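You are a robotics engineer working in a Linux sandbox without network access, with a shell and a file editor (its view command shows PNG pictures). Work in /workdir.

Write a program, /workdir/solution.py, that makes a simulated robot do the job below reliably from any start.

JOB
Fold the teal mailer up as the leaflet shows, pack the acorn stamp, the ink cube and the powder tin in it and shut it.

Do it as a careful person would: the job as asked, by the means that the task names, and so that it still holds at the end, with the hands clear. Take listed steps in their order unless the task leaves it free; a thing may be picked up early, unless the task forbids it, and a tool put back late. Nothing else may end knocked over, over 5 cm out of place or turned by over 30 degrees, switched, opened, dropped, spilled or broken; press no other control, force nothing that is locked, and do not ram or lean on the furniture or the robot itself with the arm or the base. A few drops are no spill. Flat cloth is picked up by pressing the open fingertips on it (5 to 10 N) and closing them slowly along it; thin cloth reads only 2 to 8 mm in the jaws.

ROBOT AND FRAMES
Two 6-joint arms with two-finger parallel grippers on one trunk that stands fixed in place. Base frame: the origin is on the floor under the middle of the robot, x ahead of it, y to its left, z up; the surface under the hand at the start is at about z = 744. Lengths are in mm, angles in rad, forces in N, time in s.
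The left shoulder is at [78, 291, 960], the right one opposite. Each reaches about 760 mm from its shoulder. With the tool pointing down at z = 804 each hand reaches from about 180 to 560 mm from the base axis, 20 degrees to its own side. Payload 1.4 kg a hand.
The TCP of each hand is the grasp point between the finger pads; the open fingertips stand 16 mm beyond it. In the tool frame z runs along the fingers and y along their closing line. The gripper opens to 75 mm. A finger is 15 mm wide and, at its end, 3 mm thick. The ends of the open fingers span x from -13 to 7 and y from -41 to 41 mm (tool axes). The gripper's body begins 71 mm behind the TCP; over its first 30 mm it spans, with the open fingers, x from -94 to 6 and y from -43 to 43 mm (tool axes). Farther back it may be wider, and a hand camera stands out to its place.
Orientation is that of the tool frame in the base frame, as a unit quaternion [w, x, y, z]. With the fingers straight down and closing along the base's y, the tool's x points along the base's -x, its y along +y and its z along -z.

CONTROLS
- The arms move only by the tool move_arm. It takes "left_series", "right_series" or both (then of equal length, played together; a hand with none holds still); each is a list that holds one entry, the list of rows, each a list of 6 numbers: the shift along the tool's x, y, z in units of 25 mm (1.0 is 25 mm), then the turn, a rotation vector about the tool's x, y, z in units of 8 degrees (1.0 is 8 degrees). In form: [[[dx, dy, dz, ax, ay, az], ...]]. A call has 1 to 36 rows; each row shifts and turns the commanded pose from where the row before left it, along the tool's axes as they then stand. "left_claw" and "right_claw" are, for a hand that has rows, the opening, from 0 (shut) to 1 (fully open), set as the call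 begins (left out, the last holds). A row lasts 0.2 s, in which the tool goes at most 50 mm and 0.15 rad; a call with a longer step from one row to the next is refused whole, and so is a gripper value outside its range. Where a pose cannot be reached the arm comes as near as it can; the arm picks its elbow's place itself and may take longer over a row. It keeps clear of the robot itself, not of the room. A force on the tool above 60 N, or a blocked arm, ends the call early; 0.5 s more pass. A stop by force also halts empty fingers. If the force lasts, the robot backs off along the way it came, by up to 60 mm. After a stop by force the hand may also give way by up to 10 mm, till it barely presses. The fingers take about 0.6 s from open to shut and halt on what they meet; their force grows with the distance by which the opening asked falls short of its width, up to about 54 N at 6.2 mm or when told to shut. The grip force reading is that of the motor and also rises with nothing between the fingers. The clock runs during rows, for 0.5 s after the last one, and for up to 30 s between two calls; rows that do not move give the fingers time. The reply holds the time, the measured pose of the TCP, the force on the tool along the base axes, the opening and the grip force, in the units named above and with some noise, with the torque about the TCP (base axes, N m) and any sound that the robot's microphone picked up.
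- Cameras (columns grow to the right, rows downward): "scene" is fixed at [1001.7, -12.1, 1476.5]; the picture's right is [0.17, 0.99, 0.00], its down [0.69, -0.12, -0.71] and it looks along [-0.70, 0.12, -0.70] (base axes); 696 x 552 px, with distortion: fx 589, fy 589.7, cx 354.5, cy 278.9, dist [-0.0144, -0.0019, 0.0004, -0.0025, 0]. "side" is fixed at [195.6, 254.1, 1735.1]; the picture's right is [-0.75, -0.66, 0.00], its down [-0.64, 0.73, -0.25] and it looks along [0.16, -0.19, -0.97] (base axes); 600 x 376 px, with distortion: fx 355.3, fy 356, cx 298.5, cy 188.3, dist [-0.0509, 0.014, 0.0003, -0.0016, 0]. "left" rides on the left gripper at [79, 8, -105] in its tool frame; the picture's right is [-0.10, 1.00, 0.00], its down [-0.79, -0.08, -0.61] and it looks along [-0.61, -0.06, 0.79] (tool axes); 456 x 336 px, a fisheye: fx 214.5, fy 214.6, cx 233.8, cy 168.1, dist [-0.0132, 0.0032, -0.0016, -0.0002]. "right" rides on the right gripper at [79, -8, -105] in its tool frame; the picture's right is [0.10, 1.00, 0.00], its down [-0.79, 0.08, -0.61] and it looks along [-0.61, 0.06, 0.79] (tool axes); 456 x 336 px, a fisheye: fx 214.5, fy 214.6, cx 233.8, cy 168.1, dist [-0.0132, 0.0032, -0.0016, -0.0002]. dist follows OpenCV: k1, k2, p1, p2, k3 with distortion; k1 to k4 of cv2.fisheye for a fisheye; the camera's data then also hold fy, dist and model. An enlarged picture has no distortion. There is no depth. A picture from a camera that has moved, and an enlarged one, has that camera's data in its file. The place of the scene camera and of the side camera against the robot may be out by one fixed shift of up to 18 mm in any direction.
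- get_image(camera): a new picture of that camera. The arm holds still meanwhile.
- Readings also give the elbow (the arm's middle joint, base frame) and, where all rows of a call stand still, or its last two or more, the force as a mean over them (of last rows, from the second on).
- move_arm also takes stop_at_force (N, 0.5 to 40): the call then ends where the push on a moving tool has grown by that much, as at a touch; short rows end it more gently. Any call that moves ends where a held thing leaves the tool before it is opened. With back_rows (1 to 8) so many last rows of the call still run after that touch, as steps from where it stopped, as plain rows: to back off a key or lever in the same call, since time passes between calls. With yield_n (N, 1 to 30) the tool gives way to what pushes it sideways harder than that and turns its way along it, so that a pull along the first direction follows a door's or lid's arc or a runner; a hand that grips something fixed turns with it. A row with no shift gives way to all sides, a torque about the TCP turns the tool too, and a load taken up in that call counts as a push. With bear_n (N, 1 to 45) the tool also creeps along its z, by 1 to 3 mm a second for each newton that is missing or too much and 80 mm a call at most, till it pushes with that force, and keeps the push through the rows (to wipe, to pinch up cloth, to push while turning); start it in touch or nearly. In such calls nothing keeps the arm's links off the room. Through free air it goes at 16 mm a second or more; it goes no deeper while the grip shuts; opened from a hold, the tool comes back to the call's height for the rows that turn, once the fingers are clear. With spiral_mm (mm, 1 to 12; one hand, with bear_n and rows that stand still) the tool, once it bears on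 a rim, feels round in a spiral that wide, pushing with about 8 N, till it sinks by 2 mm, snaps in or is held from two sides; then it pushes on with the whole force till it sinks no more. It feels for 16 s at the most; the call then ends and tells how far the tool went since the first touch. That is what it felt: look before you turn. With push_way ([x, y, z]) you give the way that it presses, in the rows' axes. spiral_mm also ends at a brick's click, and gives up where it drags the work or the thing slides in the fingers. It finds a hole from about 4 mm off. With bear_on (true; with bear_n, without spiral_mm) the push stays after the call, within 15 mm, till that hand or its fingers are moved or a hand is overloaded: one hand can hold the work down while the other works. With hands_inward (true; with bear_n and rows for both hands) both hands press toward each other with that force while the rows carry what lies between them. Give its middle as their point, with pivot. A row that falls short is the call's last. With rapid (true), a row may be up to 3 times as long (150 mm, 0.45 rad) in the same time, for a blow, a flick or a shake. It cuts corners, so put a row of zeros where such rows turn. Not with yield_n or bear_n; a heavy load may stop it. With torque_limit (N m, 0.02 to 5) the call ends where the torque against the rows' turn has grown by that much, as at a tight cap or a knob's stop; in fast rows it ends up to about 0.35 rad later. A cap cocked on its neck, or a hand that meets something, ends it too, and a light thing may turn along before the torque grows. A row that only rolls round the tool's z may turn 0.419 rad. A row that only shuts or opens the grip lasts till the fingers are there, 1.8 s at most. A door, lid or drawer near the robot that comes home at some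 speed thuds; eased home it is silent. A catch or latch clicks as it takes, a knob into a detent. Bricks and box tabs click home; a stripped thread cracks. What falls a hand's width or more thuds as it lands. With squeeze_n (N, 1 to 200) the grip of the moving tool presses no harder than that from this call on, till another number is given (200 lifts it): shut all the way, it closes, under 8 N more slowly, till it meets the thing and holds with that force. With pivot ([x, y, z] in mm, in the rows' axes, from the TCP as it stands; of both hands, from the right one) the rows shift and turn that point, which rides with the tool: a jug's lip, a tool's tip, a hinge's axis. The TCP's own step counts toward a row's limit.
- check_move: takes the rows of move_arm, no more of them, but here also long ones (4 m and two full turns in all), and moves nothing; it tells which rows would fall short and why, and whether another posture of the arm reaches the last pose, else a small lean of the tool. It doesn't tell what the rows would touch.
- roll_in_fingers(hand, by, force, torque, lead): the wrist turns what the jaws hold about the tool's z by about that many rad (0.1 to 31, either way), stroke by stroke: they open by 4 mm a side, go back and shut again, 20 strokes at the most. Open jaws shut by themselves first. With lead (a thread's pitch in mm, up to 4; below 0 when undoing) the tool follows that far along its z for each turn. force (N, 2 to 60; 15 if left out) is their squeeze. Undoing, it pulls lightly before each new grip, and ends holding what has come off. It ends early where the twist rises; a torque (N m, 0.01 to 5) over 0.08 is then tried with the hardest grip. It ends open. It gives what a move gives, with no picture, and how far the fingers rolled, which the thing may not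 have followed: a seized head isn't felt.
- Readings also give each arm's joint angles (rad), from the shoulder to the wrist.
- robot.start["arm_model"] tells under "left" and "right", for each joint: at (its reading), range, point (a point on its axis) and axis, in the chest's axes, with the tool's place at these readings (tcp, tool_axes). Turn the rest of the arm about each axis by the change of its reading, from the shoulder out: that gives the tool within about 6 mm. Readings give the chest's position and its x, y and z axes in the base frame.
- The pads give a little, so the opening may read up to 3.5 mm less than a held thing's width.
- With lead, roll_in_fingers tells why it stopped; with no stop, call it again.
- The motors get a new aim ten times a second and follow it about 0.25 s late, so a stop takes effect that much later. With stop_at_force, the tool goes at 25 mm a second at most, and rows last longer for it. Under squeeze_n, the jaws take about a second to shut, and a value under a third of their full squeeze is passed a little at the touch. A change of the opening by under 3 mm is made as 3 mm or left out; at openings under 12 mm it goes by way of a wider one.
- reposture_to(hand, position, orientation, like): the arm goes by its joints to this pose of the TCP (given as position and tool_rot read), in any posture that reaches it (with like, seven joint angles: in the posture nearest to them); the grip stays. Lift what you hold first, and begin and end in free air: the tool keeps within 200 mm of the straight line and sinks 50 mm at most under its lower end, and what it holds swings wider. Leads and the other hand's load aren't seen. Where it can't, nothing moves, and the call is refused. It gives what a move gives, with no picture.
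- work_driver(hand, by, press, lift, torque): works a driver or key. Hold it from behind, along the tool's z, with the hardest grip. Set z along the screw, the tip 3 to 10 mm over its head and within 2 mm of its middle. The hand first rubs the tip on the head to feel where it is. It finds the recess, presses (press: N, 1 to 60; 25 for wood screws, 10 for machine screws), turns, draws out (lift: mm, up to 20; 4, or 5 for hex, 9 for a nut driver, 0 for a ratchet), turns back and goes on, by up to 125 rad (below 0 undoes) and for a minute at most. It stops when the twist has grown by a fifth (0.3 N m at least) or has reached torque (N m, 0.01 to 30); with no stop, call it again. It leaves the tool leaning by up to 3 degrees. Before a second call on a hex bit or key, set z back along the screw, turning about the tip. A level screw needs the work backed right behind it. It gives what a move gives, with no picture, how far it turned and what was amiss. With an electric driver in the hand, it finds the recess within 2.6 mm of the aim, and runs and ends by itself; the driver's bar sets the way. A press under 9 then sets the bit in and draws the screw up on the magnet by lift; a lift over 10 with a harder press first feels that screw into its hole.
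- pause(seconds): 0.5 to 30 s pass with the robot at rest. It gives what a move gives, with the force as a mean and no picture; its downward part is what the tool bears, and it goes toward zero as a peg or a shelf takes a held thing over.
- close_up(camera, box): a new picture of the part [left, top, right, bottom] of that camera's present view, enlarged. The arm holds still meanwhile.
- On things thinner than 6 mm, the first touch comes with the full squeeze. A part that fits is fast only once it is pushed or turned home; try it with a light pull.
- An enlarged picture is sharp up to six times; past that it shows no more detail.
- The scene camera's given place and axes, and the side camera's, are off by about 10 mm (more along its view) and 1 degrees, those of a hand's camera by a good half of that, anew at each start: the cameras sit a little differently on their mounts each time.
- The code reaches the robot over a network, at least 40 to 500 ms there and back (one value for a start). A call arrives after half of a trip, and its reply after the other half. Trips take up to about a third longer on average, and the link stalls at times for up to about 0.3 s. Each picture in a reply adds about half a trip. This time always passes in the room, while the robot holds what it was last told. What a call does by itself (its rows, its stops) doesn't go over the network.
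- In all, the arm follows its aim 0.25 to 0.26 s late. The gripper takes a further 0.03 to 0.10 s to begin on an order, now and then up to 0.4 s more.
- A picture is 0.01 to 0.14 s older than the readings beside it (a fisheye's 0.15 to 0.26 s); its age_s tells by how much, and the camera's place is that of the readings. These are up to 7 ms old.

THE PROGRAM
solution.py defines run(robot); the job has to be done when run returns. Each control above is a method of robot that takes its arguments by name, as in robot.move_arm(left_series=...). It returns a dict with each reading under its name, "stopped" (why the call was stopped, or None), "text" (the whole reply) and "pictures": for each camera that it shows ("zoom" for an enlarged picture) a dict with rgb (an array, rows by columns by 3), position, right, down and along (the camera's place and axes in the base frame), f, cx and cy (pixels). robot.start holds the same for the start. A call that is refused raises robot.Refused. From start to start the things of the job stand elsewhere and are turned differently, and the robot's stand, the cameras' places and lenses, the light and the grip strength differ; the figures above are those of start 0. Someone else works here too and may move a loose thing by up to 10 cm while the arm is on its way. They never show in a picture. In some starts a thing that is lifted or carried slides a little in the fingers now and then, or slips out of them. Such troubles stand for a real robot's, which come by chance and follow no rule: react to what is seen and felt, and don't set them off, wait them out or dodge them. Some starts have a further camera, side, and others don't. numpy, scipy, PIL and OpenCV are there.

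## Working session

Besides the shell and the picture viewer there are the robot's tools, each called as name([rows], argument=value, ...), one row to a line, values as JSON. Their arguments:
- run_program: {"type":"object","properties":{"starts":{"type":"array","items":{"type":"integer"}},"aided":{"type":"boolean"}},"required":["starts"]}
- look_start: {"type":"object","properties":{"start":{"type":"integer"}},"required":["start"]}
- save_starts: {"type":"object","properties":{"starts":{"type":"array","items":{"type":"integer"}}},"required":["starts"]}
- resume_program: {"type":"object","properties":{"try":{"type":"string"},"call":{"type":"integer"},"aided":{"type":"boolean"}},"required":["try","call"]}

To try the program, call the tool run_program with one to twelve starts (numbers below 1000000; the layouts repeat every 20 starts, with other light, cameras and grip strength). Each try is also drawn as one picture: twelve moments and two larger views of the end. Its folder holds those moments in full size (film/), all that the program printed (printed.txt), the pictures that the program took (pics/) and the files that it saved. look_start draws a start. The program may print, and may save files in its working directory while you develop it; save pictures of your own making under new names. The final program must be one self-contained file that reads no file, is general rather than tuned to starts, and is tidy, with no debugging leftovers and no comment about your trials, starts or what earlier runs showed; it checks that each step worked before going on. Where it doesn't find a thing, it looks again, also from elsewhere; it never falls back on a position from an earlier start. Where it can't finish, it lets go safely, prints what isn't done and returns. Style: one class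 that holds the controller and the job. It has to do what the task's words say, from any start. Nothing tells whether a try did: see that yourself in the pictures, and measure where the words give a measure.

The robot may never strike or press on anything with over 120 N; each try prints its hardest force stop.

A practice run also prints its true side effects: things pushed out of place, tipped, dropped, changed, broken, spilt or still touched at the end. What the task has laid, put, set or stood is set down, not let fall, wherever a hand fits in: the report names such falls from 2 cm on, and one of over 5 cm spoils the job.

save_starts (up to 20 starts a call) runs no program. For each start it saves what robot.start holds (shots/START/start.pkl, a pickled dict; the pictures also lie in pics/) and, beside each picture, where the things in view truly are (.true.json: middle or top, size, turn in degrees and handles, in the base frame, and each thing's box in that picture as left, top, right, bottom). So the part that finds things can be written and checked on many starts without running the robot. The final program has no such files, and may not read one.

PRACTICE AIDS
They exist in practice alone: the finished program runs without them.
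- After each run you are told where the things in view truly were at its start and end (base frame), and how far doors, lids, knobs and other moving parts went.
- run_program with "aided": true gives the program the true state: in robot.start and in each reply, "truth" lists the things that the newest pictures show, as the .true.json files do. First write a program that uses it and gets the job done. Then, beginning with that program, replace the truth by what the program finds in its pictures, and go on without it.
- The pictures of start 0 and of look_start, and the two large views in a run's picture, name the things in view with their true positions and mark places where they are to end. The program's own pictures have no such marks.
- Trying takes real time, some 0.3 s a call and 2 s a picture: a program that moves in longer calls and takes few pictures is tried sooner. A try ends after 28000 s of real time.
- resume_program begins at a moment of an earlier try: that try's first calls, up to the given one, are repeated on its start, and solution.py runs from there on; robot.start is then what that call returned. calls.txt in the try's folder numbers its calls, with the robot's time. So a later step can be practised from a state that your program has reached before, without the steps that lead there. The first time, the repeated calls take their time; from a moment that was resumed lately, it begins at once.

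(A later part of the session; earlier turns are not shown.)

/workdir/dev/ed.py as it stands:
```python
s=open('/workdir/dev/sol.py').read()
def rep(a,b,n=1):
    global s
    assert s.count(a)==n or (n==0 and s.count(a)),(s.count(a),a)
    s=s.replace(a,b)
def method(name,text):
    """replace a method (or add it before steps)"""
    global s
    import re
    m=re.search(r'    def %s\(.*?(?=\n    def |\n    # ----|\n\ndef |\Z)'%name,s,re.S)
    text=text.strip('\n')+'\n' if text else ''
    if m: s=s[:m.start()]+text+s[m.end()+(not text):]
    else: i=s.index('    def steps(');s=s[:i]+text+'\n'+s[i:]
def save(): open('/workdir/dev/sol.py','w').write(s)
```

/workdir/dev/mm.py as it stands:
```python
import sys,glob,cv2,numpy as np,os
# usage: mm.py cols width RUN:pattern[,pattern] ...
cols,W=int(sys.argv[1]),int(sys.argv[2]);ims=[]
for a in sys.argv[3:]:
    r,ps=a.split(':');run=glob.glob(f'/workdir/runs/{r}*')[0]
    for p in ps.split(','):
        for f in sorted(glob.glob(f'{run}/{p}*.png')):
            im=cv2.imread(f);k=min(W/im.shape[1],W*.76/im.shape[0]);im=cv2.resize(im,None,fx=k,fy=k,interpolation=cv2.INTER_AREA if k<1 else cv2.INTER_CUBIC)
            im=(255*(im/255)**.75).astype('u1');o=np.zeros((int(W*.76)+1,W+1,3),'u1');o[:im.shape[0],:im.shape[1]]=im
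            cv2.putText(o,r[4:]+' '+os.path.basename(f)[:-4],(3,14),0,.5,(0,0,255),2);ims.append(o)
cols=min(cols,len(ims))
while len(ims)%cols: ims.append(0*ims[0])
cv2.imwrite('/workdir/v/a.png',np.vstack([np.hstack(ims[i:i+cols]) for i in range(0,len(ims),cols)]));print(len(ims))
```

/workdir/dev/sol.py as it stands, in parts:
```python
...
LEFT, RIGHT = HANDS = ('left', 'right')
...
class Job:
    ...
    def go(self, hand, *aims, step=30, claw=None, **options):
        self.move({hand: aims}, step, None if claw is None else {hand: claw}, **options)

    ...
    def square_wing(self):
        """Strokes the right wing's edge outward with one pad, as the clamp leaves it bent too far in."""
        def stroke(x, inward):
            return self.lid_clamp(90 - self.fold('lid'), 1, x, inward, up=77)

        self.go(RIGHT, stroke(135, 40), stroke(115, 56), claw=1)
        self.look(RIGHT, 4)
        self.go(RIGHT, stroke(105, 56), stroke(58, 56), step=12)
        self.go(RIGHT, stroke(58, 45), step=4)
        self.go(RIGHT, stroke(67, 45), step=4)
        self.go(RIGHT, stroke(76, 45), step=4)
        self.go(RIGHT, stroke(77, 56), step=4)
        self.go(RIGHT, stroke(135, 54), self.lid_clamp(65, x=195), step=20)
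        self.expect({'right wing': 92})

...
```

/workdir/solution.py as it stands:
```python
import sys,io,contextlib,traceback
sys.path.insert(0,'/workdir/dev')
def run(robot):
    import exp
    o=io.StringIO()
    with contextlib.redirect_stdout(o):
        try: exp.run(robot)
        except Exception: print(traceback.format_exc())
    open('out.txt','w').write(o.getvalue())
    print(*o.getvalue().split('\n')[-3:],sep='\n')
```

```bash
cd /workdir && python dev/mm.py 2 800 085_start140:s058*,s059* && ls v/a.png
```

```text
2
v/a.png
```

View /workdir/v/a.png

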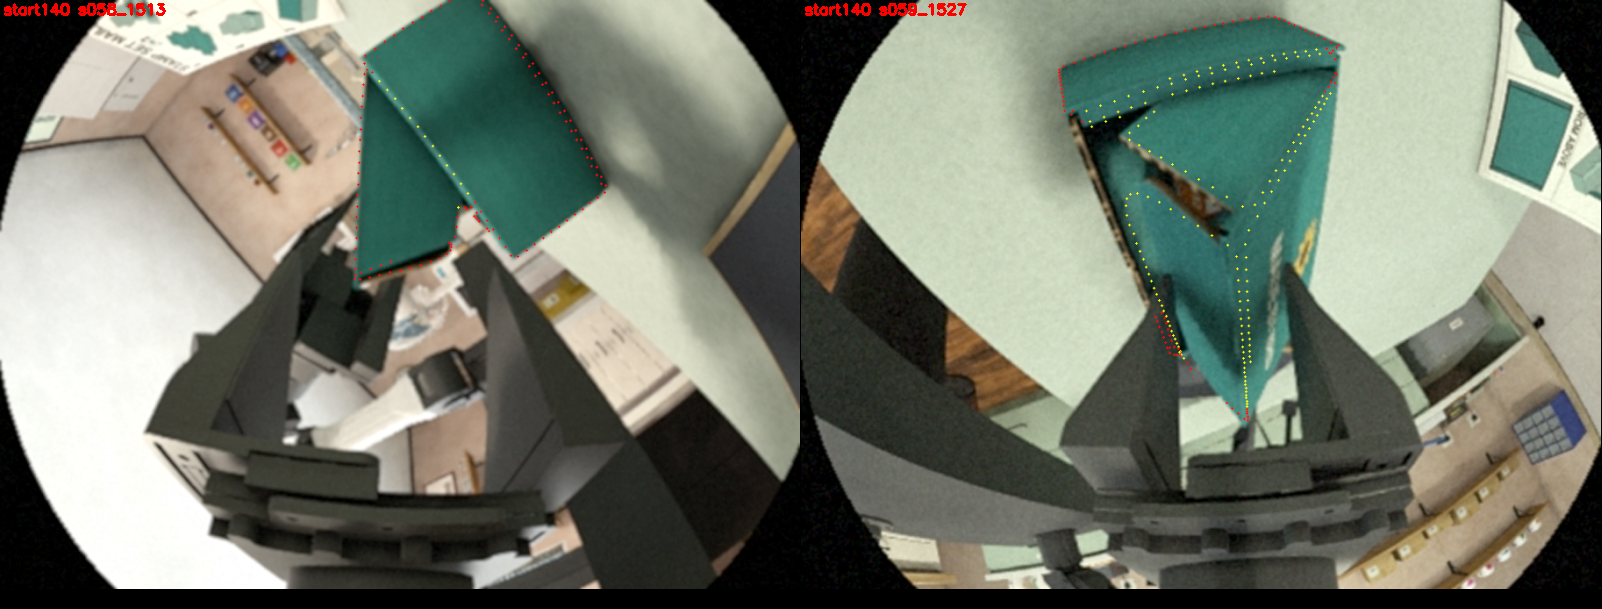

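```bash
cd /workdir && cat > /tmp/e.py <<'E'
import sys;sys.path.insert(0,'/workdir/dev')
from ed import *
rep('''        self.go(RIGHT, stroke(67, 45), step=4)
''','')
save()
E
python /tmp/e.py; cp dev/sol.py dev/sol_86.py
```

```text
(no output)
```

run_program(starts=[141,144,147,148,149,150,155,156], aided=true)

```text
start 141: the program ran to its end; ended at 924 s after 492 calls; force stops 0; side effects: none; picture: runs/086_start141/film.png
truly, at the start (base frame, mm): teal mailer middle [273.0, 65.0, 748.0], turned -84.0 degrees; acorn stamp middle [418.0, -196.0, 765.0], turned 77.0 degrees; teal mailer inside top [277.0, 65.0, 750.0], turned -84.0 degrees; ink cube middle [488.0, -216.0, 764.0], turned 63.0 degrees; powder tin middle [555.0, -246.0, 763.0], turned 81.0 degrees; teal mailer front wall middle [191.0, 57.0, 748.0], turned to 0.0 degrees (shut 90.0, open 0.0); teal mailer back wall middle [356.0, 73.0, 748.0], turned to -0.0 degrees (shut 90.0, open 0.0); teal mailer right outer wall middle [285.0, -60.0, 748.0], turned to -0.0 degrees (shut 90.0, open 0.0); teal mailer right front ear middle [203.0, -59.0, 748.0], turned to -0.0 degrees (shut 90.0, open 0.0); teal mailer right back ear middle [366.0, -43.0, 748.0], turned to 0.0 degrees (shut 90.0, open 0.0); teal mailer left outer wall middle [261.0, 189.0, 748.0], turned to -0.0 degrees (shut 90.0, open 0.0); teal mailer right wall top middle [288.0, -92.0, 748.0], turned to 0.0 degrees (shut 90.0, open 0.0); teal mailer left front ear middle [181.0, 172.0, 748.0], turned to -0.0 degrees (shut 90.0, open 0.0); teal mailer left back ear middle [343.0, 188.0, 748.0], turned to 0.0 degrees (shut 90.0, open 0.0); teal mailer lid middle [437.0, 81.0, 748.0], turned to -0.0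 degrees (shut 90.0, open 0.0); teal mailer left wall top middle [258.0, 221.0, 748.0], turned to 0.0 degrees (shut 90.0, open 0.0)
truly, at the end (base frame, mm): teal mailer middle [459.0, 200.0, 748.0], turned -117.0 degrees; acorn stamp middle [428.0, 157.0, 760.0], turned 153.0 degrees; ink cube middle [442.0, 194.0, 759.0], turned 154.0 degrees; powder tin middle [475.0, 244.0, 758.0], turned 144.0 degrees; teal mailer tuck flap middle [414.0, 223.0, 867.0], turned to 57.5 degrees (shut 90.0, open 0.0); teal mailer left lid wing middle [498.0, 276.0, 825.0], turned to 87.8 degrees (shut 90.0, open 0.0); teal mailer front wall middle [411.0, 224.0, 777.0], turned to 90.4 degrees (shut 90.0, open 0.0); teal mailer left front ear middle [475.0, 296.0, 776.0], turned to 89.5 degrees (shut 90.0, open 0.0); teal mailer left wall top middle [502.0, 282.0, 807.0], turned to 80.8 degrees (shut 90.0, open 0.0); teal mailer lid middle [471.0, 193.0, 841.0], turned to 48.5 degrees (shut 90.0, open 0.0); teal mailer left inner wall middle [500.0, 279.0, 779.0], turned to 98.4 degrees (shut 90.0, open 0.0); teal mailer left outer wall middle [503.0, 285.0, 778.0], turned to 89.6 degrees (shut 90.0, open 0.0); stamp set parts board middle [491.0, -219.0, 751.0], turned 71.0 degrees; teal mailer right lid wing middle [422.0, 129.0, 825.0], turned to 103.0 degrees (shut 90.0, open 0.0); teal mailer right front ear middle [390.0, 131.0, 776.0], turned to 89.5 degrees (shut 90.0, open 0.0); teal mailer right wall top middle [417.0, 117.0, 807.0], turned to 83.2 degrees (shut 90.0, open 0.0)
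truly, parts that move: teal mailer front wall turns from 90 (shut) to 0 (open) degrees: 0 at the start, 0 to 160.1 on the way, 90.4 at the end; teal mailer back wall turns from 90 (shut) to 0 (open) degrees: -0 at the start, -0.1 to 158.1 on the way, 90.8 at the end; teal mailer right outer wall turns from 90 (shut) to 0 (open) degrees: -0 at the start, -0 to 90.4 on the way, 89.6 at the end; teal mailer right front ear turns from 90 (shut) to 0 (open) degrees: -0 at the start, -74.6 to 169.8 on the way, 89.5 at the end; teal mailer right back ear turns from 90 (shut) to 0 (open) degrees: 0 at the start, -68.7 to 161.5 on the way, 89.5 at the end; teal mailer left outer wall turns from 90 (shut) to 0 (open) degrees: -0 at the start, -0.1 to 90.4 on the way, 89.6 at the end; teal mailer right wall top turns from 90 (shut) to 0 (open) degrees: 0 at the start, 0 to 135.3 on the way, 83.2 at the end; teal mailer left front ear turns from 90 (shut) to 0 (open) degrees: -0 at the start, -74.6 to 170.6 on the way, 89.5 at the end
 1579#492 R 532 69 187 e -2 -2 -2 F 0 0 0 g30 | 
FAILED 18 shut the lid ["18:the lid doesn't stay shut", '18:the lid has sprung half open', '18:the lid has sprung half open']

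start 144: the program ran to its end; ended at 977 s after 565 calls; force stops 0; side effects: none; picture: runs/086_start144/film.png
truly, at the start (base frame, mm): teal mailer middle [251.0, 174.0, 749.0], turned -63.0 degrees; acorn stamp middle [490.0, -180.0, 766.0], turned -143.0 degrees; teal mailer inside top [255.0, 176.0, 750.0], turned -63.0 degrees; ink cube middle [449.0, -119.0, 764.0], turned -157.0 degrees; powder tin middle [418.0, -51.0, 765.0], turned -139.0 degrees; teal mailer right outer wall middle [308.0, 63.0, 749.0], turned to -0.0 degrees (shut 90.0, open 0.0); teal mailer right back ear middle [377.0, 108.0, 749.0], turned to 0.0 degrees (shut 90.0, open 0.0); teal mailer back wall middle [325.0, 212.0, 749.0], turned to -0.0 degrees (shut 90.0, open 0.0); teal mailer right wall top middle [323.0, 34.0, 749.0], turned to 0.0 degrees (shut 90.0, open 0.0); teal mailer right front ear middle [232.0, 34.0, 749.0], turned to -0.0 degrees (shut 90.0, open 0.0); teal mailer right inner wall middle [338.0, 6.0, 749.0], turned to 0.0 degrees (shut 90.0, open 0.0); teal mailer front wall middle [178.0, 136.0, 749.0], turned to 0.0 degrees (shut 90.0, open 0.0); teal mailer right lid wing middle [446.0, 156.0, 749.0], turned to 0.0 degrees (shut 90.0, open 0.0); teal mailer lid middle [397.0, 250.0, 749.0], turned to -0.0 degrees (shut 90.0, open 0.0); teal mailer left back ear middle [271.0, 315.0, 749.0], turned to 0.0 degrees (shut 90.0, open 0.0); teal mailer left outer wall middle [194.0, 285.0, 749.0], turned to -0.0 degrees (shut 90.0, open 0.0)
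truly, at the end (base frame, mm): teal mailer middle [424.0, 204.0, 749.0], turned -86.0 degrees; acorn stamp middle [410.0, 248.0, 760.0], turned -85.0 degrees; ink cube middle [413.0, 197.0, 759.0], turned -87.0 degrees; powder tin middle [415.0, 147.0, 760.0], turned -81.0 degrees; teal mailer left lid wing middle [416.0, 289.0, 823.0], turned to 87.9 degrees (shut 90.0, open 0.0); teal mailer left wall top middle [417.0, 297.0, 807.0], turned to 80.8 degrees (shut 90.0, open 0.0); teal mailer left outer wall middle [417.0, 300.0, 778.0], turned to 89.6 degrees (shut 90.0, open 0.0); teal mailer left inner wall middle [417.0, 293.0, 779.0], turned to 98.4 degrees (shut 90.0, open 0.0); teal mailer tuck flap middle [372.0, 200.0, 863.0], turned to 60.4 degrees (shut 90.0, open 0.0); teal mailer left back ear middle [447.0, 299.0, 776.0], turned to 89.5 degrees (shut 90.0, open 0.0); teal mailer lid middle [437.0, 205.0, 840.0], turned to 50.5 degrees (shut 90.0, open 0.0); teal mailer front wall middle [371.0, 200.0, 778.0], turned to 90.6 degrees (shut 90.0, open 0.0); stamp set parts board middle [455.0, -125.0, 752.0], turned -148.0 degrees; teal mailer back wall middle [478.0, 208.0, 778.0], turned to 90.7 degrees (shut 90.0, open 0.0); teal mailer right lid wing middle [429.0, 119.0, 823.0], turned to 88.8 degrees (shut 90.0, open 0.0); teal mailer right wall top middle [431.0, 112.0, 807.0], turned to 82.3 degrees (shut 90.0, open 0.0)
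truly, parts that move: teal mailer right outer wall turns from 90 (shut) to 0 (open) degrees: -0 at the start, -0 to 90.4 on the way, 89.6 at the end; teal mailer right back ear turns from 90 (shut) to 0 (open) degrees: 0 at the start, -78.9 to 167.8 on the way, 89.5 at the end; teal mailer back wall turns from 90 (shut) to 0 (open) degrees: -0 at the start, -0 to 161.5 on the way, 90.7 at the end; teal mailer right wall top turns from 90 (shut) to 0 (open) degrees: 0 at the start, 0 to 100.8 on the way, 82.3 at the end; teal mailer right front ear turns from 90 (shut) to 0 (open) degrees: -0 at the start, -77.5 to 167.2 on the way, 89.5 at the end; teal mailer right inner wall turns from 90 (shut) to 0 (open) degrees: 0 at the start, 0 to 107.4 on the way, 97 at the end; teal mailer front wall turns from 90 (shut) to 0 (open) degrees: 0 at the start, 0 to 161.2 on the way, 90.6 at the end; teal mailer right lid wing turns from 90 (shut) to 0 (open) degrees: 0 at the start, -1.5 to 172 on the way, 88.8 at the end
 1579#565 R 488 -149 183 e 0 1 -1 F 0 -3 -1 g30 | 
FAILED 18 shut the lid ["18:the lid doesn't stay shut", '18:the lid has sprung half open', '18:the lid has sprung half open']

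start 147: the program ran to its end; ended at 834 s after 474 calls; force stops 0; side effects: none; picture: runs/086_start147/film.png
truly, at the start (base frame, mm): teal mailer middle [297.0, 283.0, 734.0], turned -55.0 degrees; acorn stamp middle [312.0, -212.0, 750.0], turned -160.0 degrees; teal mailer inside top [301.0, 285.0, 736.0], turned -55.0 degrees; ink cube middle [289.0, -139.0, 750.0], turned -174.0 degrees; powder tin middle [278.0, -63.0, 750.0], turned -156.0 degrees; stamp set parts board middle [293.0, -138.0, 736.0], turned -166.0 degrees; teal mailer right front ear middle [296.0, 141.0, 734.0], turned to -0.0 degrees (shut 90.0, open 0.0); teal mailer right outer wall middle [369.0, 180.0, 734.0], turned to -0.0 degrees (shut 90.0, open 0.0); teal mailer front wall middle [229.0, 236.0, 734.0], turned to 0.0 degrees (shut 90.0, open 0.0); teal mailer right wall top middle [387.0, 153.0, 734.0], turned to 0.0 degrees (shut 90.0, open 0.0); teal mailer right inner wall middle [405.0, 127.0, 734.0], turned to 0.0 degrees (shut 90.0, open 0.0); teal mailer right back ear middle [431.0, 234.0, 734.0], turned to 0.0 degrees (shut 90.0, open 0.0); teal mailer back wall middle [366.0, 330.0, 734.0], turned to -0.0 degrees (shut 90.0, open 0.0); teal mailer left front ear middle [164.0, 332.0, 734.0], turned to -0.0 degrees (shut 90.0, open 0.0); teal mailer left outer wall middle [226.0, 385.0, 734.0], turned to -0.0 degrees (shut 90.0, open 0.0); teal mailer right lid wing middle [493.0, 290.0, 734.0], turned to 0.0 degrees (shut 90.0, open 0.0)
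truly, at the end (base frame, mm): teal mailer middle [395.0, 128.0, 734.0], turned -89.0 degrees; acorn stamp middle [393.0, 87.0, 746.0], turned -89.0 degrees; teal mailer inside top [399.0, 128.0, 736.0], turned -89.0 degrees; ink cube middle [392.0, 135.0, 745.0], turned -178.0 degrees; powder tin middle [391.0, 183.0, 745.0], turned -149.0 degrees; teal mailer left wall top middle [393.0, 221.0, 792.0], turned to 93.9 degrees (shut 90.0, open 0.0); teal mailer left front ear middle [362.0, 220.0, 762.0], turned to 89.5 degrees (shut 90.0, open 0.0); stamp set parts board middle [293.0, -134.0, 736.0], turned -166.0 degrees; teal mailer left outer wall middle [393.0, 224.0, 763.0], turned to 89.6 degrees (shut 90.0, open 0.0); teal mailer left lid wing middle [394.0, 213.0, 769.0], turned to 88.2 degrees (shut 90.0, open 0.0); teal mailer left inner wall middle [393.0, 217.0, 763.0], turned to 86.1 degrees (shut 90.0, open 0.0); teal mailer left back ear middle [423.0, 221.0, 761.0], turned to 89.5 degrees (shut 90.0, open 0.0); teal mailer lid middle [396.0, 128.0, 790.0], turned to 91.4 degrees (shut 90.0, open 0.0); teal mailer front wall middle [341.0, 127.0, 763.0], turned to 89.3 degrees (shut 90.0, open 0.0); teal mailer tuck flap middle [344.0, 127.0, 762.0], turned to 88.1 degrees (shut 90.0, open 0.0); teal mailer back wall middle [449.0, 130.0, 763.0], turned to 91.1 degrees (shut 90.0, open 0.0)
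truly, parts that move: teal mailer right front ear turns from 90 (shut) to 0 (open) degrees: -0 at the start, -75.9 to 171.1 on the way, 89.5 at the end; teal mailer right outer wall turns from 90 (shut) to 0 (open) degrees: -0 at the start, -0 to 90.4 on the way, 89.5 at the end; teal mailer front wall turns from 90 (shut) to 0 (open) degrees: 0 at the start, 0 to 160.6 on the way, 89.3 at the end; teal mailer right wall top turns from 90 (shut) to 0 (open) degrees: 0 at the start, 0 to 147.2 on the way, 84.1 at the end; teal mailer right inner wall turns from 90 (shut) to 0 (open) degrees: 0 at the start, 0 to 106.1 on the way, 95.2 at the end; teal mailer right back ear turns from 90 (shut) to 0 (open) degrees: 0 at the start, -78.2 to 165.6 on the way, 89.5 at the end; teal mailer back wall turns from 90 (shut) to 0 (open) degrees: -0 at the start, -0 to 161 on the way, 91.1 at the end; teal mailer left front ear turns from 90 (shut) to 0 (open) degrees: -0 at the start, -75.9 to 168.9 on the way, 89.5 at the end
 1579#474 R 427 -105 200 e 2 0 0 F 0 0 -1 g10 | 
OK to 18 call 474 clock 833.5

start 148: the program ran to its end; ended at 814 s after 471 calls; force stops 0; side effects: none; picture: runs/086_start148/film.png
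truly, at the start (base frame, mm): teal mailer middle [457.0, 217.0, 748.0], turned -88.0 degrees; acorn stamp middle [484.0, -133.0, 764.0], turned -102.0 degrees; teal mailer inside top [461.0, 217.0, 749.0], turned -88.0 degrees; ink cube middle [417.0, -115.0, 764.0], turned -116.0 degrees; powder tin middle [354.0, -86.0, 764.0], turned -98.0 degrees; teal mailer front wall middle [374.0, 214.0, 748.0], turned to 0.0 degrees (shut 90.0, open 0.0); teal mailer right front ear middle [378.0, 98.0, 748.0], turned to -0.0 degrees (shut 90.0, open 0.0); teal mailer left front ear middle [372.0, 330.0, 748.0], turned to -0.0 degrees (shut 90.0, open 0.0); teal mailer right outer wall middle [460.0, 92.0, 748.0], turned to -0.0 degrees (shut 90.0, open 0.0); teal mailer left outer wall middle [453.0, 342.0, 748.0], turned to -0.0 degrees (shut 90.0, open 0.0); teal mailer right wall top middle [461.0, 59.0, 748.0], turned to 0.0 degrees (shut 90.0, open 0.0); teal mailer back wall middle [540.0, 219.0, 748.0], turned to -0.0 degrees (shut 90.0, open 0.0); teal mailer left wall top middle [452.0, 374.0, 748.0], turned to 0.0 degrees (shut 90.0, open 0.0); teal mailer right inner wall middle [462.0, 28.0, 748.0], turned to 0.0 degrees (shut 90.0, open 0.0); teal mailer right back ear middle [541.0, 103.0, 748.0], turned to 0.0 degrees (shut 90.0, open 0.0); teal mailer left inner wall middle [451.0, 406.0, 748.0], turned to 0.0 degrees (shut 90.0, open 0.0)
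truly, at the end (base frame, mm): teal mailer middle [408.0, 160.0, 748.0], turned -85.0 degrees; acorn stamp middle [404.0, 208.0, 759.0], turned 5.0 degrees; teal mailer inside top [412.0, 161.0, 749.0], turned -85.0 degrees; ink cube middle [407.0, 165.0, 758.0], turned -85.0 degrees; powder tin middle [409.0, 114.0, 759.0], turned -39.0 degrees; teal mailer left wall top middle [400.0, 253.0, 806.0], turned to 84.1 degrees (shut 90.0, open 0.0); teal mailer left front ear middle [370.0, 250.0, 776.0], turned to 89.5 degrees (shut 90.0, open 0.0); teal mailer left outer wall middle [400.0, 256.0, 777.0], turned to 89.5 degrees (shut 90.0, open 0.0); teal mailer left inner wall middle [401.0, 249.0, 778.0], turned to 95.2 degrees (shut 90.0, open 0.0); teal mailer left lid wing middle [402.0, 245.0, 782.0], turned to 88.9 degrees (shut 90.0, open 0.0); teal mailer left back ear middle [430.0, 255.0, 775.0], turned to 89.5 degrees (shut 90.0, open 0.0); stamp set parts board middle [419.0, -106.0, 750.0], turned -106.0 degrees; teal mailer lid middle [409.0, 160.0, 803.0], turned to 91.5 degrees (shut 90.0, open 0.0); teal mailer front wall middle [354.0, 156.0, 776.0], turned to 89.3 degrees (shut 90.0, open 0.0); teal mailer tuck flap middle [357.0, 156.0, 775.0], turned to 88.0 degrees (shut 90.0, open 0.0); teal mailer back wall middle [462.0, 165.0, 777.0], turned to 91.0 degrees (shut 90.0, open 0.0)
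truly, parts that move: teal mailer front wall turns from 90 (shut) to 0 (open) degrees: 0 at the start, 0 to 161.2 on the way, 89.3 at the end; teal mailer right front ear turns from 90 (shut) to 0 (open) degrees: -0 at the start, -77.7 to 171 on the way, 89.5 at the end; teal mailer left front ear turns from 90 (shut) to 0 (open) degrees: -0 at the start, -77.7 to 171 on the way, 89.5 at the end; teal mailer right outer wall turns from 90 (shut) to 0 (open) degrees: -0 at the start, -0 to 90.4 on the way, 89.5 at the end; teal mailer left outer wall turns from 90 (shut) to 0 (open) degrees: -0 at the start, -0 to 90.4 on the way, 89.5 at the end; teal mailer right wall top turns from 90 (shut) to 0 (open) degrees: 0 at the start, 0 to 125.4 on the way, 85.3 at the end; teal mailer back wall turns from 90 (shut) to 0 (open) degrees: -0 at the start, -0 to 160.1 on the way, 91 at the end; teal mailer left wall top turns from 90 (shut) to 0 (open) degrees: 0 at the start, 0 to 148.7 on the way, 84.1 at the end
 1579#471 R 451 -141 189 e -2 4 2 F -1 2 0 g10 | 
OK to 18 call 471 clock 813.7

start 149: the program ran to its end; ended at 962 s after 541 calls; force stops 0; side effects: none; picture: runs/086_start149/film.png
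truly, at the start (base frame, mm): teal mailer middle [414.0, 271.0, 741.0], turned -37.0 degrees; acorn stamp middle [613.0, -116.0, 757.0], turned -112.0 degrees; teal mailer inside top [417.0, 274.0, 742.0], turned -37.0 degrees; ink cube middle [541.0, -82.0, 756.0], turned -126.0 degrees; powder tin middle [474.0, -39.0, 756.0], turned -108.0 degrees; teal mailer front wall middle [365.0, 205.0, 741.0], turned to 0.0 degrees (shut 90.0, open 0.0); teal mailer left front ear middle [273.0, 275.0, 741.0], turned to -0.0 degrees (shut 90.0, open 0.0); teal mailer left outer wall middle [314.0, 346.0, 741.0], turned to -0.0 degrees (shut 90.0, open 0.0); teal mailer left wall top middle [288.0, 366.0, 741.0], turned to 0.0 degrees (shut 90.0, open 0.0); teal mailer right front ear middle [459.0, 136.0, 741.0], turned to -0.0 degrees (shut 90.0, open 0.0); teal mailer left inner wall middle [263.0, 385.0, 741.0], turned to 0.0 degrees (shut 90.0, open 0.0); teal mailer right outer wall middle [515.0, 196.0, 741.0], turned to -0.0 degrees (shut 90.0, open 0.0); teal mailer back wall middle [464.0, 338.0, 741.0], turned to -0.0 degrees (shut 90.0, open 0.0); teal mailer left back ear middle [370.0, 406.0, 741.0], turned to 0.0 degrees (shut 90.0, open 0.0); teal mailer right wall top middle [540.0, 177.0, 741.0], turned to 0.0 degrees (shut 90.0, open 0.0); teal mailer right inner wall middle [566.0, 158.0, 741.0], turned to 0.0 degrees (shut 90.0, open 0.0)
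truly, at the end (base frame, mm): teal mailer middle [393.0, 201.0, 741.0], turned -90.0 degrees; acorn stamp middle [396.0, 251.0, 752.0], turned -6.0 degrees; teal mailer inside top [397.0, 201.0, 742.0], turned -90.0 degrees; ink cube middle [392.0, 207.0, 751.0], turned -92.0 degrees; powder tin middle [391.0, 155.0, 751.0], turned -48.0 degrees; teal mailer left wall top middle [392.0, 293.0, 799.0], turned to 93.8 degrees (shut 90.0, open 0.0); teal mailer left front ear middle [361.0, 293.0, 769.0], turned to 89.5 degrees (shut 90.0, open 0.0); teal mailer left outer wall middle [392.0, 297.0, 770.0], turned to 89.6 degrees (shut 90.0, open 0.0); teal mailer left lid wing middle [393.0, 286.0, 775.0], turned to 88.2 degrees (shut 90.0, open 0.0); teal mailer left inner wall middle [392.0, 290.0, 770.0], turned to 86.2 degrees (shut 90.0, open 0.0); teal mailer left back ear middle [422.0, 294.0, 768.0], turned to 89.5 degrees (shut 90.0, open 0.0); teal mailer lid middle [393.0, 201.0, 796.0], turned to 91.5 degrees (shut 90.0, open 0.0); teal mailer front wall middle [338.0, 200.0, 770.0], turned to 89.3 degrees (shut 90.0, open 0.0); teal mailer tuck flap middle [341.0, 200.0, 769.0], turned to 88.0 degrees (shut 90.0, open 0.0); teal mailer back wall middle [446.0, 201.0, 770.0], turned to 91.0 degrees (shut 90.0, open 0.0); teal mailer right wall top middle [393.0, 108.0, 799.0], turned to 94.2 degrees (shut 90.0, open 0.0)
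truly, parts that move: teal mailer front wall turns from 90 (shut) to 0 (open) degrees: 0 at the start, 0 to 158.6 on the way, 89.3 at the end; teal mailer left front ear turns from 90 (shut) to 0 (open) degrees: -0 at the start, -69 to 170.5 on the way, 89.5 at the end; teal mailer left outer wall turns from 90 (shut) to 0 (open) degrees: -0 at the start, -0.1 to 90.4 on the way, 89.6 at the end; teal mailer left wall top turns from 90 (shut) to 0 (open) degrees: 0 at the start, 0 to 146.8 on the way, 93.8 at the end; teal mailer right front ear turns from 90 (shut) to 0 (open) degrees: -0 at the start, -69 to 171.1 on the way, 89.5 at the end; teal mailer left inner wall turns from 90 (shut) to 0 (open) degrees: 0 at the start, 0 to 111.2 on the way, 86.2 at the end; teal mailer right outer wall turns from 90 (shut) to 0 (open) degrees: -0 at the start, -0 to 90.4 on the way, 89.6 at the end; teal mailer back wall turns from 90 (shut) to 0 (open) degrees: -0 at the start, -0 to 161.5 on the way, 91 at the end
 1579#541 R 505 -101 196 e -1 1 0 F 0 2 1 g10 | 
OK to 18 call 541 clock 961.9

start 150: the program ran to its end; ended at 730 s after 389 calls; force stops 0; side effects: none; picture: runs/086_start150/film.png
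truly, at the start (base frame, mm): teal mailer middle [282.0, 106.0, 736.0], turned -75.0 degrees; acorn stamp middle [470.0, -327.0, 752.0], turned -150.0 degrees; teal mailer inside top [286.0, 107.0, 737.0], turned -75.0 degrees; ink cube middle [437.0, -263.0, 751.0], turned -164.0 degrees; powder tin middle [414.0, -194.0, 750.0], turned -146.0 degrees; teal mailer back wall middle [363.0, 128.0, 736.0], turned to -0.0 degrees (shut 90.0, open 0.0); teal mailer right back ear middle [391.0, 15.0, 736.0], turned to 0.0 degrees (shut 90.0, open 0.0); teal mailer right outer wall middle [314.0, -14.0, 736.0], turned to -0.0 degrees (shut 90.0, open 0.0); teal mailer right wall top middle [322.0, -46.0, 736.0], turned to 0.0 degrees (shut 90.0, open 0.0); teal mailer front wall middle [202.0, 85.0, 736.0], turned to 0.0 degrees (shut 90.0, open 0.0); teal mailer right front ear middle [233.0, -27.0, 736.0], turned to -0.0 degrees (shut 90.0, open 0.0); teal mailer lid middle [441.0, 148.0, 736.0], turned to -0.0 degrees (shut 90.0, open 0.0); teal mailer right lid wing middle [469.0, 46.0, 736.0], turned to 0.0 degrees (shut 90.0, open 0.0); teal mailer right inner wall middle [330.0, -76.0, 736.0], turned to 0.0 degrees (shut 90.0, open 0.0); stamp set parts board middle [441.0, -261.0, 738.0], turned -156.0 degrees; teal mailer left back ear middle [331.0, 239.0, 736.0], turned to 0.0 degrees (shut 90.0, open 0.0)
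truly, at the end (base frame, mm): teal mailer middle [353.0, 100.0, 736.0], turned -77.0 degrees; acorn stamp middle [470.0, -327.0, 752.0], turned -150.0 degrees; teal mailer inside top [357.0, 101.0, 737.0], turned -77.0 degrees; ink cube middle [437.0, -263.0, 751.0], turned -164.0 degrees; powder tin middle [414.0, -194.0, 750.0], turned -146.0 degrees; teal mailer left lid wing middle [403.0, 221.0, 841.0], turned to 0.5 degrees (shut 90.0, open 0.0); teal mailer left inner wall middle [309.0, 284.0, 736.0], turned to 0.0 degrees (shut 90.0, open 0.0); stamp set parts board middle [441.0, -261.0, 738.0], turned -156.0 degrees; teal mailer left wall top middle [316.0, 253.0, 736.0], turned to -0.0 degrees (shut 90.0, open 0.0); teal mailer left outer wall middle [324.0, 221.0, 736.0], turned to 0.0 degrees (shut 90.0, open 0.0); teal mailer left back ear middle [360.0, 199.0, 763.0], turned to 84.6 degrees (shut 90.0, open 0.0); teal mailer left front ear middle [302.0, 184.0, 763.0], turned to 86.0 degrees (shut 90.0, open 0.0); teal mailer tuck flap middle [463.0, 126.0, 909.0], turned to -0.0 degrees (shut 90.0, open 0.0); teal mailer right inner wall middle [397.0, -84.0, 736.0], turned to -0.0 degrees (shut 90.0, open 0.0); teal mailer lid middle [428.0, 118.0, 840.0], turned to -29.3 degrees (shut 90.0, open 0.0); teal mailer right wall top middle [389.0, -53.0, 736.0], turned to 0.1 degrees (shut 90.0, open 0.0)
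truly, parts that move: teal mailer back wall turns from 90 (shut) to 0 (open) degrees: -0 at the start, -0 to 161.2 on the way, 91.3 at the end; teal mailer right back ear turns from 90 (shut) to 0 (open) degrees: 0 at the start, -78.6 to 167.3 on the way, 85.7 at the end; teal mailer right outer wall turns from 90 (shut) to 0 (open) degrees: -0 at the start, -0 to 3 on the way, 0 at the end; teal mailer right wall top turns from 90 (shut) to 0 (open) degrees: 0 at the start, 0 to 0.1 on the way, 0.1 at the end; teal mailer front wall turns from 90 (shut) to 0 (open) degrees: 0 at the start, 0 to 161 on the way, 92 at the end; teal mailer right front ear turns from 90 (shut) to 0 (open) degrees: -0 at the start, -77.5 to 171.4 on the way, 88.1 at the end; teal mailer lid turns from 90 (shut) to 0 (open) degrees: -0 at the start, -63.4 to 7.2 on the way, -29.3 at the end; teal mailer right lid wing turns from 90 (shut) to 0 (open) degrees: 0 at the start, 0 to 0.3 on the way, -0 at the end
 1579#389 R 375 -154 198 e 0 3 0 F 1 2 0 g10 | 
FAILED 8 raise the left side ["8:the side's edge doesn't come u", "8:the side's edge doesn't come u", "8:the side's edge doesn't come u"]

start 155: the program ran to its end; ended at 951 s after 494 calls; force stops 0; side effects: none; picture: runs/086_start155/film.png
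truly, at the start (base frame, mm): teal mailer middle [312.0, 124.0, 735.0], turned -78.0 degrees; acorn stamp middle [291.0, -231.0, 752.0], turned 81.0 degrees; teal mailer inside top [316.0, 125.0, 737.0], turned -78.0 degrees; ink cube middle [362.0, -245.0, 751.0], turned 67.0 degrees; powder tin middle [430.0, -270.0, 751.0], turned 85.0 degrees; teal mailer right front ear middle [257.0, -6.0, 735.0], turned to -0.0 degrees (shut 90.0, open 0.0); teal mailer right outer wall middle [338.0, 2.0, 735.0], turned to -0.0 degrees (shut 90.0, open 0.0); teal mailer front wall middle [231.0, 107.0, 735.0], turned to 0.0 degrees (shut 90.0, open 0.0); teal mailer right wall top middle [345.0, -29.0, 735.0], turned to 0.0 degrees (shut 90.0, open 0.0); teal mailer right inner wall middle [352.0, -60.0, 735.0], turned to 0.0 degrees (shut 90.0, open 0.0); stamp set parts board middle [361.0, -249.0, 738.0], turned 75.0 degrees; teal mailer right back ear middle [416.0, 28.0, 735.0], turned to 0.0 degrees (shut 90.0, open 0.0); teal mailer back wall middle [393.0, 142.0, 735.0], turned to -0.0 degrees (shut 90.0, open 0.0); teal mailer left front ear middle [208.0, 221.0, 735.0], turned to -0.0 degrees (shut 90.0, open 0.0); teal mailer left outer wall middle [286.0, 247.0, 735.0], turned to -0.0 degrees (shut 90.0, open 0.0); teal mailer right lid wing middle [496.0, 56.0, 735.0], turned to 0.0 degrees (shut 90.0, open 0.0)
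truly, at the end (base frame, mm): teal mailer middle [354.0, 105.0, 735.0], turned -95.0 degrees; acorn stamp middle [347.0, 60.0, 747.0], turned 83.0 degrees; teal mailer inside top [358.0, 104.0, 737.0], turned -95.0 degrees; ink cube middle [351.0, 111.0, 746.0], turned 173.0 degrees; powder tin middle [356.0, 160.0, 746.0], turned 165.0 degrees; stamp set parts board middle [368.0, -235.0, 738.0], turned 76.0 degrees; teal mailer left wall top middle [362.0, 197.0, 793.0], turned to 93.9 degrees (shut 90.0, open 0.0); teal mailer left front ear middle [332.0, 200.0, 763.0], turned to 89.5 degrees (shut 90.0, open 0.0); teal mailer left outer wall middle [363.0, 200.0, 765.0], turned to 89.6 degrees (shut 90.0, open 0.0); teal mailer left lid wing middle [363.0, 190.0, 770.0], turned to 88.2 degrees (shut 90.0, open 0.0); teal mailer left inner wall middle [362.0, 194.0, 764.0], turned to 86.1 degrees (shut 90.0, open 0.0); teal mailer left back ear middle [392.0, 194.0, 763.0], turned to 89.5 degrees (shut 90.0, open 0.0); teal mailer lid middle [354.0, 105.0, 791.0], turned to 91.5 degrees (shut 90.0, open 0.0); teal mailer front wall middle [300.0, 110.0, 764.0], turned to 89.3 degrees (shut 90.0, open 0.0); teal mailer tuck flap middle [303.0, 109.0, 763.0], turned to 88.0 degrees (shut 90.0, open 0.0); teal mailer right wall top middle [345.0, 13.0, 793.0], turned to 94.6 degrees (shut 90.0, open 0.0)
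truly, parts that move: teal mailer right front ear turns from 90 (shut) to 0 (open) degrees: -0 at the start, -71.9 to 170.3 on the way, 89.5 at the end; teal mailer right outer wall turns from 90 (shut) to 0 (open) degrees: -0 at the start, -0 to 89.8 on the way, 89.6 at the end; teal mailer front wall turns from 90 (shut) to 0 (open) degrees: 0 at the start, 0 to 159.4 on the way, 89.3 at the end; teal mailer right wall top turns from 90 (shut) to 0 (open) degrees: 0 at the start, 0 to 144.6 on the way, 94.6 at the end; teal mailer right inner wall turns from 90 (shut) to 0 (open) degrees: 0 at the start, 0 to 106.4 on the way, 85.6 at the end; teal mailer right back ear turns from 90 (shut) to 0 (open) degrees: 0 at the start, -78.9 to 167.9 on the way, 89.5 at the end; teal mailer back wall turns from 90 (shut) to 0 (open) degrees: -0 at the start, -0 to 161.3 on the way, 91 at the end; teal mailer left front ear turns from 90 (shut) to 0 (open) degrees: -0 at the start, -71.9 to 171.2 on the way, 89.5 at the end
 1579#494 R 408 -29 205 e -2 -4 3 F 1 -2 0 g10 | 
OK to 18 call 494 clock 950.6

start 156: the program ran to its end; ended at 830 s after 485 calls; force stops 1, the hardest at 60 N; side effects: none; picture: runs/086_start156/film.png
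truly, at the start (base frame, mm): teal mailer middle [453.0, 179.0, 746.0], turned -71.0 degrees; acorn stamp middle [617.0, -72.0, 763.0], turned -27.0 degrees; teal mailer inside top [457.0, 181.0, 748.0], turned -71.0 degrees; ink cube middle [578.0, -140.0, 762.0], turned -41.0 degrees; powder tin middle [529.0, -201.0, 763.0], turned -23.0 degrees; teal mailer front wall middle [375.0, 153.0, 746.0], turned to 0.0 degrees (shut 90.0, open 0.0); teal mailer right front ear middle [413.0, 43.0, 746.0], turned to -0.0 degrees (shut 90.0, open 0.0); teal mailer left front ear middle [339.0, 263.0, 746.0], turned to -0.0 degrees (shut 90.0, open 0.0); teal mailer right outer wall middle [493.0, 61.0, 746.0], turned to -0.0 degrees (shut 90.0, open 0.0); teal mailer left outer wall middle [414.0, 298.0, 746.0], turned to -0.0 degrees (shut 90.0, open 0.0); teal mailer right wall top middle [504.0, 30.0, 746.0], turned to 0.0 degrees (shut 90.0, open 0.0); teal mailer left wall top middle [403.0, 328.0, 746.0], turned to 0.0 degrees (shut 90.0, open 0.0); teal mailer right inner wall middle [514.0, 0.0, 746.0], turned to 0.0 degrees (shut 90.0, open 0.0); teal mailer back wall middle [532.0, 206.0, 746.0], turned to -0.0 degrees (shut 90.0, open 0.0); teal mailer left inner wall middle [393.0, 359.0, 746.0], turned to 0.0 degrees (shut 90.0, open 0.0); teal mailer right back ear middle [568.0, 95.0, 746.0], turned to 0.0 degrees (shut 90.0, open 0.0)
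truly, at the end (base frame, mm): teal mailer middle [389.0, 135.0, 746.0], turned -88.0 degrees; acorn stamp middle [387.0, 186.0, 758.0], turned 90.0 degrees; teal mailer inside top [393.0, 136.0, 748.0], turned -88.0 degrees; ink cube middle [386.0, 138.0, 757.0], turned 1.0 degrees; powder tin middle [388.0, 92.0, 757.0], turned 56.0 degrees; teal mailer left wall top middle [386.0, 228.0, 805.0], turned to 82.4 degrees (shut 90.0, open 0.0); teal mailer left front ear middle [355.0, 227.0, 774.0], turned to 89.5 degrees (shut 90.0, open 0.0); teal mailer left outer wall middle [386.0, 231.0, 775.0], turned to 89.6 degrees (shut 90.0, open 0.0); teal mailer left inner wall middle [386.0, 224.0, 777.0], turned to 96.8 degrees (shut 90.0, open 0.0); teal mailer left lid wing middle [387.0, 220.0, 781.0], turned to 88.9 degrees (shut 90.0, open 0.0); teal mailer left back ear middle [416.0, 229.0, 773.0], turned to 89.5 degrees (shut 90.0, open 0.0); teal mailer lid middle [390.0, 135.0, 802.0], turned to 91.5 degrees (shut 90.0, open 0.0); teal mailer front wall middle [335.0, 134.0, 775.0], turned to 89.3 degrees (shut 90.0, open 0.0); teal mailer tuck flap middle [338.0, 134.0, 774.0], turned to 88.1 degrees (shut 90.0, open 0.0); teal mailer back wall middle [443.0, 137.0, 775.0], turned to 91.1 degrees (shut 90.0, open 0.0); stamp set parts board middle [576.0, -136.0, 749.0], turned -33.0 degrees
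truly, parts that move: teal mailer front wall turns from 90 (shut) to 0 (open) degrees: 0 at the start, -0.1 to 160.3 on the way, 89.3 at the end; teal mailer right front ear turns from 90 (shut) to 0 (open) degrees: -0 at the start, -75.1 to 170 on the way, 89.5 at the end; teal mailer left front ear turns from 90 (shut) to 0 (open) degrees: -0 at the start, -75.1 to 167.8 on the way, 89.5 at the end; teal mailer right outer wall turns from 90 (shut) to 0 (open) degrees: -0 at the start, -0 to 90.4 on the way, 89.6 at the end; teal mailer left outer wall turns from 90 (shut) to 0 (open) degrees: -0 at the start, -0 to 90.4 on the way, 89.6 at the end; teal mailer right wall top turns from 90 (shut) to 0 (open) degrees: 0 at the start, 0 to 131.1 on the way, 82.6 at the end; teal mailer left wall top turns from 90 (shut) to 0 (open) degrees: 0 at the start, -0.2 to 142.1 on the way, 82.4 at the end; teal mailer right inner wall turns from 90 (shut) to 0 (open) degrees: 0 at the start, -0.1 to 106.1 on the way, 96.7 at the end
 1579#485 R 438 -112 193 e -1 -2 3 F 0 3 1 g10 | 
OK to 18 call 485 clock 829.7
```

```bash
cd /workdir && for r in runs/086*; do echo "$r"; grep 'STOP\|TROUBLE\|FAILED' $r/out.txt | grep -v 'held thing' | cut -c1-130; grep '^ 15\(0[4-9]\|1[0-9]\)' $r/out.txt | cut -c1-110; done
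```

```text
runs/086_start141
TROUBLE 465 the lid doesn't stay shut
TROUBLE 475 the lid has sprung half open
TROUBLE 485 the lid has sprung half open
FAILED 18 shut the lid ["18:the lid doesn't stay shut", '18:the lid has sprung half open', '18:the lid has sprung half open']
 1504#435 R 134 20 88 e -1 1 -2 F -1 0 -3 g23 | tf=93 rlw=103 X=395 Iy=-6 Px=-42 Py=0
 1512#436 R 112 -17 97 e -3 -2 0 F 1 -1 0 g75 | l=53
 1513 look64 R 0.31/0.49/0.48 BAD d 0 0 0 0 tip 0 0 0 l=47(53) t=105(92)
 1514#438 R 56 -15 97 e -2 0 0 F 1 -2 2 g75 | 
 1515#439 R 57 -10 98 e -1 -3 -7 F 0 -2 1 g75 | tf=90
 1516#440 R 74 -7 102 e -2 0 -3 F -1 1 -2 g75 | tf=87 X=399 Ax=49 Ay=-5 Iy=-8
 1517#441 R 76 -15 95 e -1 0 -2 F 0 1 1 g75 | 
 1518#442 R 193 34 98 e -2 0 -3 F 0 -2 1 g75 | 
runs/086_start144
  STOP 457 right hand out of reach, approached as far as the arm can: row 6 (row 6: the arm would meet the robot's body; short by 
  STOP 459 right hand out of reach, approached as far as the arm can: row 5 (row 5: the arm would meet the robot's body; short by 
TROUBLE 538 the lid doesn't stay shut
TROUBLE 548 the lid has sprung half open
TROUBLE 558 the lid has sprung half open
FAILED 18 shut the lid ["18:the lid doesn't stay shut", '18:the lid has sprung half open', '18:the lid has sprung half open']
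 1504#508 R 134 20 92 e -1 1 1 F -1 1 3 g22 GIVE 3 5 | rlw=103 tf=104 X=347
 1512#509 R 115 -16 99 e 0 -1 2 F 0 0 2 g75 GIVE 3 6 | 
 1513 look71 R 0.57  d 6 1 0 0 tip 1 -6 0
 1514#511 R 57 -17 94 e -1 0 2 F 0 -2 2 g75 GIVE 0 9 | 
 1515#512 R 58 -12 98 e 0 -1 -3 F 1 0 0 g75 GIVE 0 8 | 
 1516#513 R 76 -12 98 e 0 -1 -2 F -1 2 -2 g75 GIVE 0 7 | rlw=88 l=49 yaw=-82 Iy=0
 1517#514 R 76 -17 93 e -1 1 1 F 0 0 -3 g75 GIVE 0 8 | 
 1518#515 R 194 33 101 e -1 -1 0 F 0 -1 -1 g75 GIVE 3 8 | tf=102
runs/086_start147
 1504#437 R 136 19 93 e 1 0 2 F -1 2 -2 g22 | rlw=103
 1512#438 R 116 -16 100 e 1 -1 3 F 0 -1 2 g75 | 
 1513 look71 R 0.59  d 3 1 0 -1 tip 0 -2 0
 1514#440 R 58 -18 97 e 0 -1 2 F 0 -1 -3 g75 GIVE 4 6 | 
 1515#441 R 58 -10 103 e 0 -2 0 F 0 -1 1 g75 | 
 1516#442 R 76 -8 102 e 0 1 -1 F 0 -1 0 g75 | 
 1517#443 R 76 -16 95 e -1 1 0 F 0 1 -4 g75 | 
 1518#444 R 196 33 101 e 1 -1 0 F -1 -2 0 g75 | 
runs/086_start148
 1504#434 R 134 20 92 e -1 1 2 F -1 2 -2 g23 | rlw=103 tf=106 X=380 Py=0
 1512#435 R 114 -15 100 e -1 0 3 F 0 0 2 g74 | 
 1513 look61 R 0.60  d 5 0 0 -1 tip 0 -4 1
 1514#437 R 57 -15 98 e -1 1 4 F 0 0 -1 g74 GIVE 3 6 | 
 1515#438 R 57 -11 100 e -1 -1 -2 F -1 2 0 g74 | 
 1516#439 R 75 -10 100 e -1 -1 -2 F -1 -1 -2 g74 | rlw=88
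 1517#440 R 77 -15 97 e 0 2 3 F -1 0 2 g74 GIVE 3 5 | 
 1518#441 R 194 35 104 e -1 1 3 F 0 -1 -2 g74 GIVE 3 5 | 
runs/086_start149
  STOP 80 left hand out of reach, approached as far as the arm can: row 6 (row 6: the arm would meet the robot's body; short by 2.
  STOP 82 left hand out of reach, approached as far as the arm can: row 2 (row 2: the arm would meet the robot's body; short by 4.
  STOP 84 left hand out of reach, approached as far as the arm can: row 2 (row 2: the arm would meet the robot's body; short by 4.
 1504#501 R 136 19 88 e 1 0 -2 F -2 2 -3 g23 | rlw=103
 1512#502 R 117 -16 98 e 2 -1 1 F 0 0 1 g75 | 
 1513 look84 R 0.58  d 4 1 0 -1 tip 1 -3 0
 1514#504 R 59 -16 92 e 1 1 -1 F 3 -2 3 g75 GIVE 2 7 | tf=104 Y=204
 1515#505 R 59 -10 99 e 1 -1 -3 F 0 0 -4 g75 | 
 1516#506 R 77 -10 99 e 1 -1 -3 F -2 2 -5 g75 | rlw=90
 1517#507 R 78 -16 92 e 1 1 -1 F 0 0 -2 g75 | 
 1518#508 R 195 35 100 e 0 1 -2 F 0 -1 -3 g75 GIVE 0 6 | 
runs/086_start150
TROUBLE 272 the side's edge doesn't come up
TROUBLE 327 the side's edge doesn't come up
TROUBLE 382 the side's edge doesn't come up
FAILED 8 raise the left side ["8:the side's edge doesn't come u", "8:the side's edge doesn't come u", "8:the side's edge doesn't c
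runs/086_start155
 1504#457 R 136 18 91 e 1 -1 1 F 0 0 2 g22 GIVE 3 14 | rlw=103
 1512#458 R 115 -17 100 e 0 -2 3 F 1 -1 3 g75 GIVE 1 22 | 
 1513 look80 R 0.80  d 2 0 0 0 tip 0 -2 0 t=113(109)
 1514#460 R 62 -18 101 e 4 -3 3 F -1 0 0 g75 GIVE 1 19 | 
 1515#461 R 60 -11 106 e 2 -4 0 F -2 0 -4 g75 GIVE 3 9 | 
 1516#462 R 79 -11 106 e 3 -4 0 F -1 0 2 g75 GIVE 4 9 | rlw=88
 1517#463 R 78 -15 98 e 1 -1 0 F 0 0 1 g75 GIVE 1 13 | 
 1518#464 R 195 34 103 e 0 0 2 F -2 0 -2 g75 GIVE 1 24 | 
runs/086_start156
  STOP 256 stopped in row 1 (right hand): the force on the tool passed its limit at 60 N (the readings are from after the stop); t
 1504#448 R 134 17 91 e -1 -2 1 F -1 1 -2 g23 | rlw=103
 1512#449 R 115 -19 99 e 0 -4 2 F 2 1 2 g75 | 
 1513 look68 R 0.57  d 3 1 0 -1 tip 1 -3 1
 1514#451 R 58 -19 96 e 0 -3 2 F 0 -1 -2 g75 GIVE 3 6 | 
 1515#452 R 58 -15 101 e 0 -5 -1 F 0 0 1 g75 | 
 1516#453 R 77 -13 102 e 1 -4 -1 F 0 -1 -2 g75 | rlw=92
 1517#454 R 78 -20 99 e 1 -3 4 F 0 0 2 g75 GIVE 2 6 | 
 1518#455 R 196 30 101 e 1 -3 0 F -1 1 -4 g75 GIVE 3 5 | 
```

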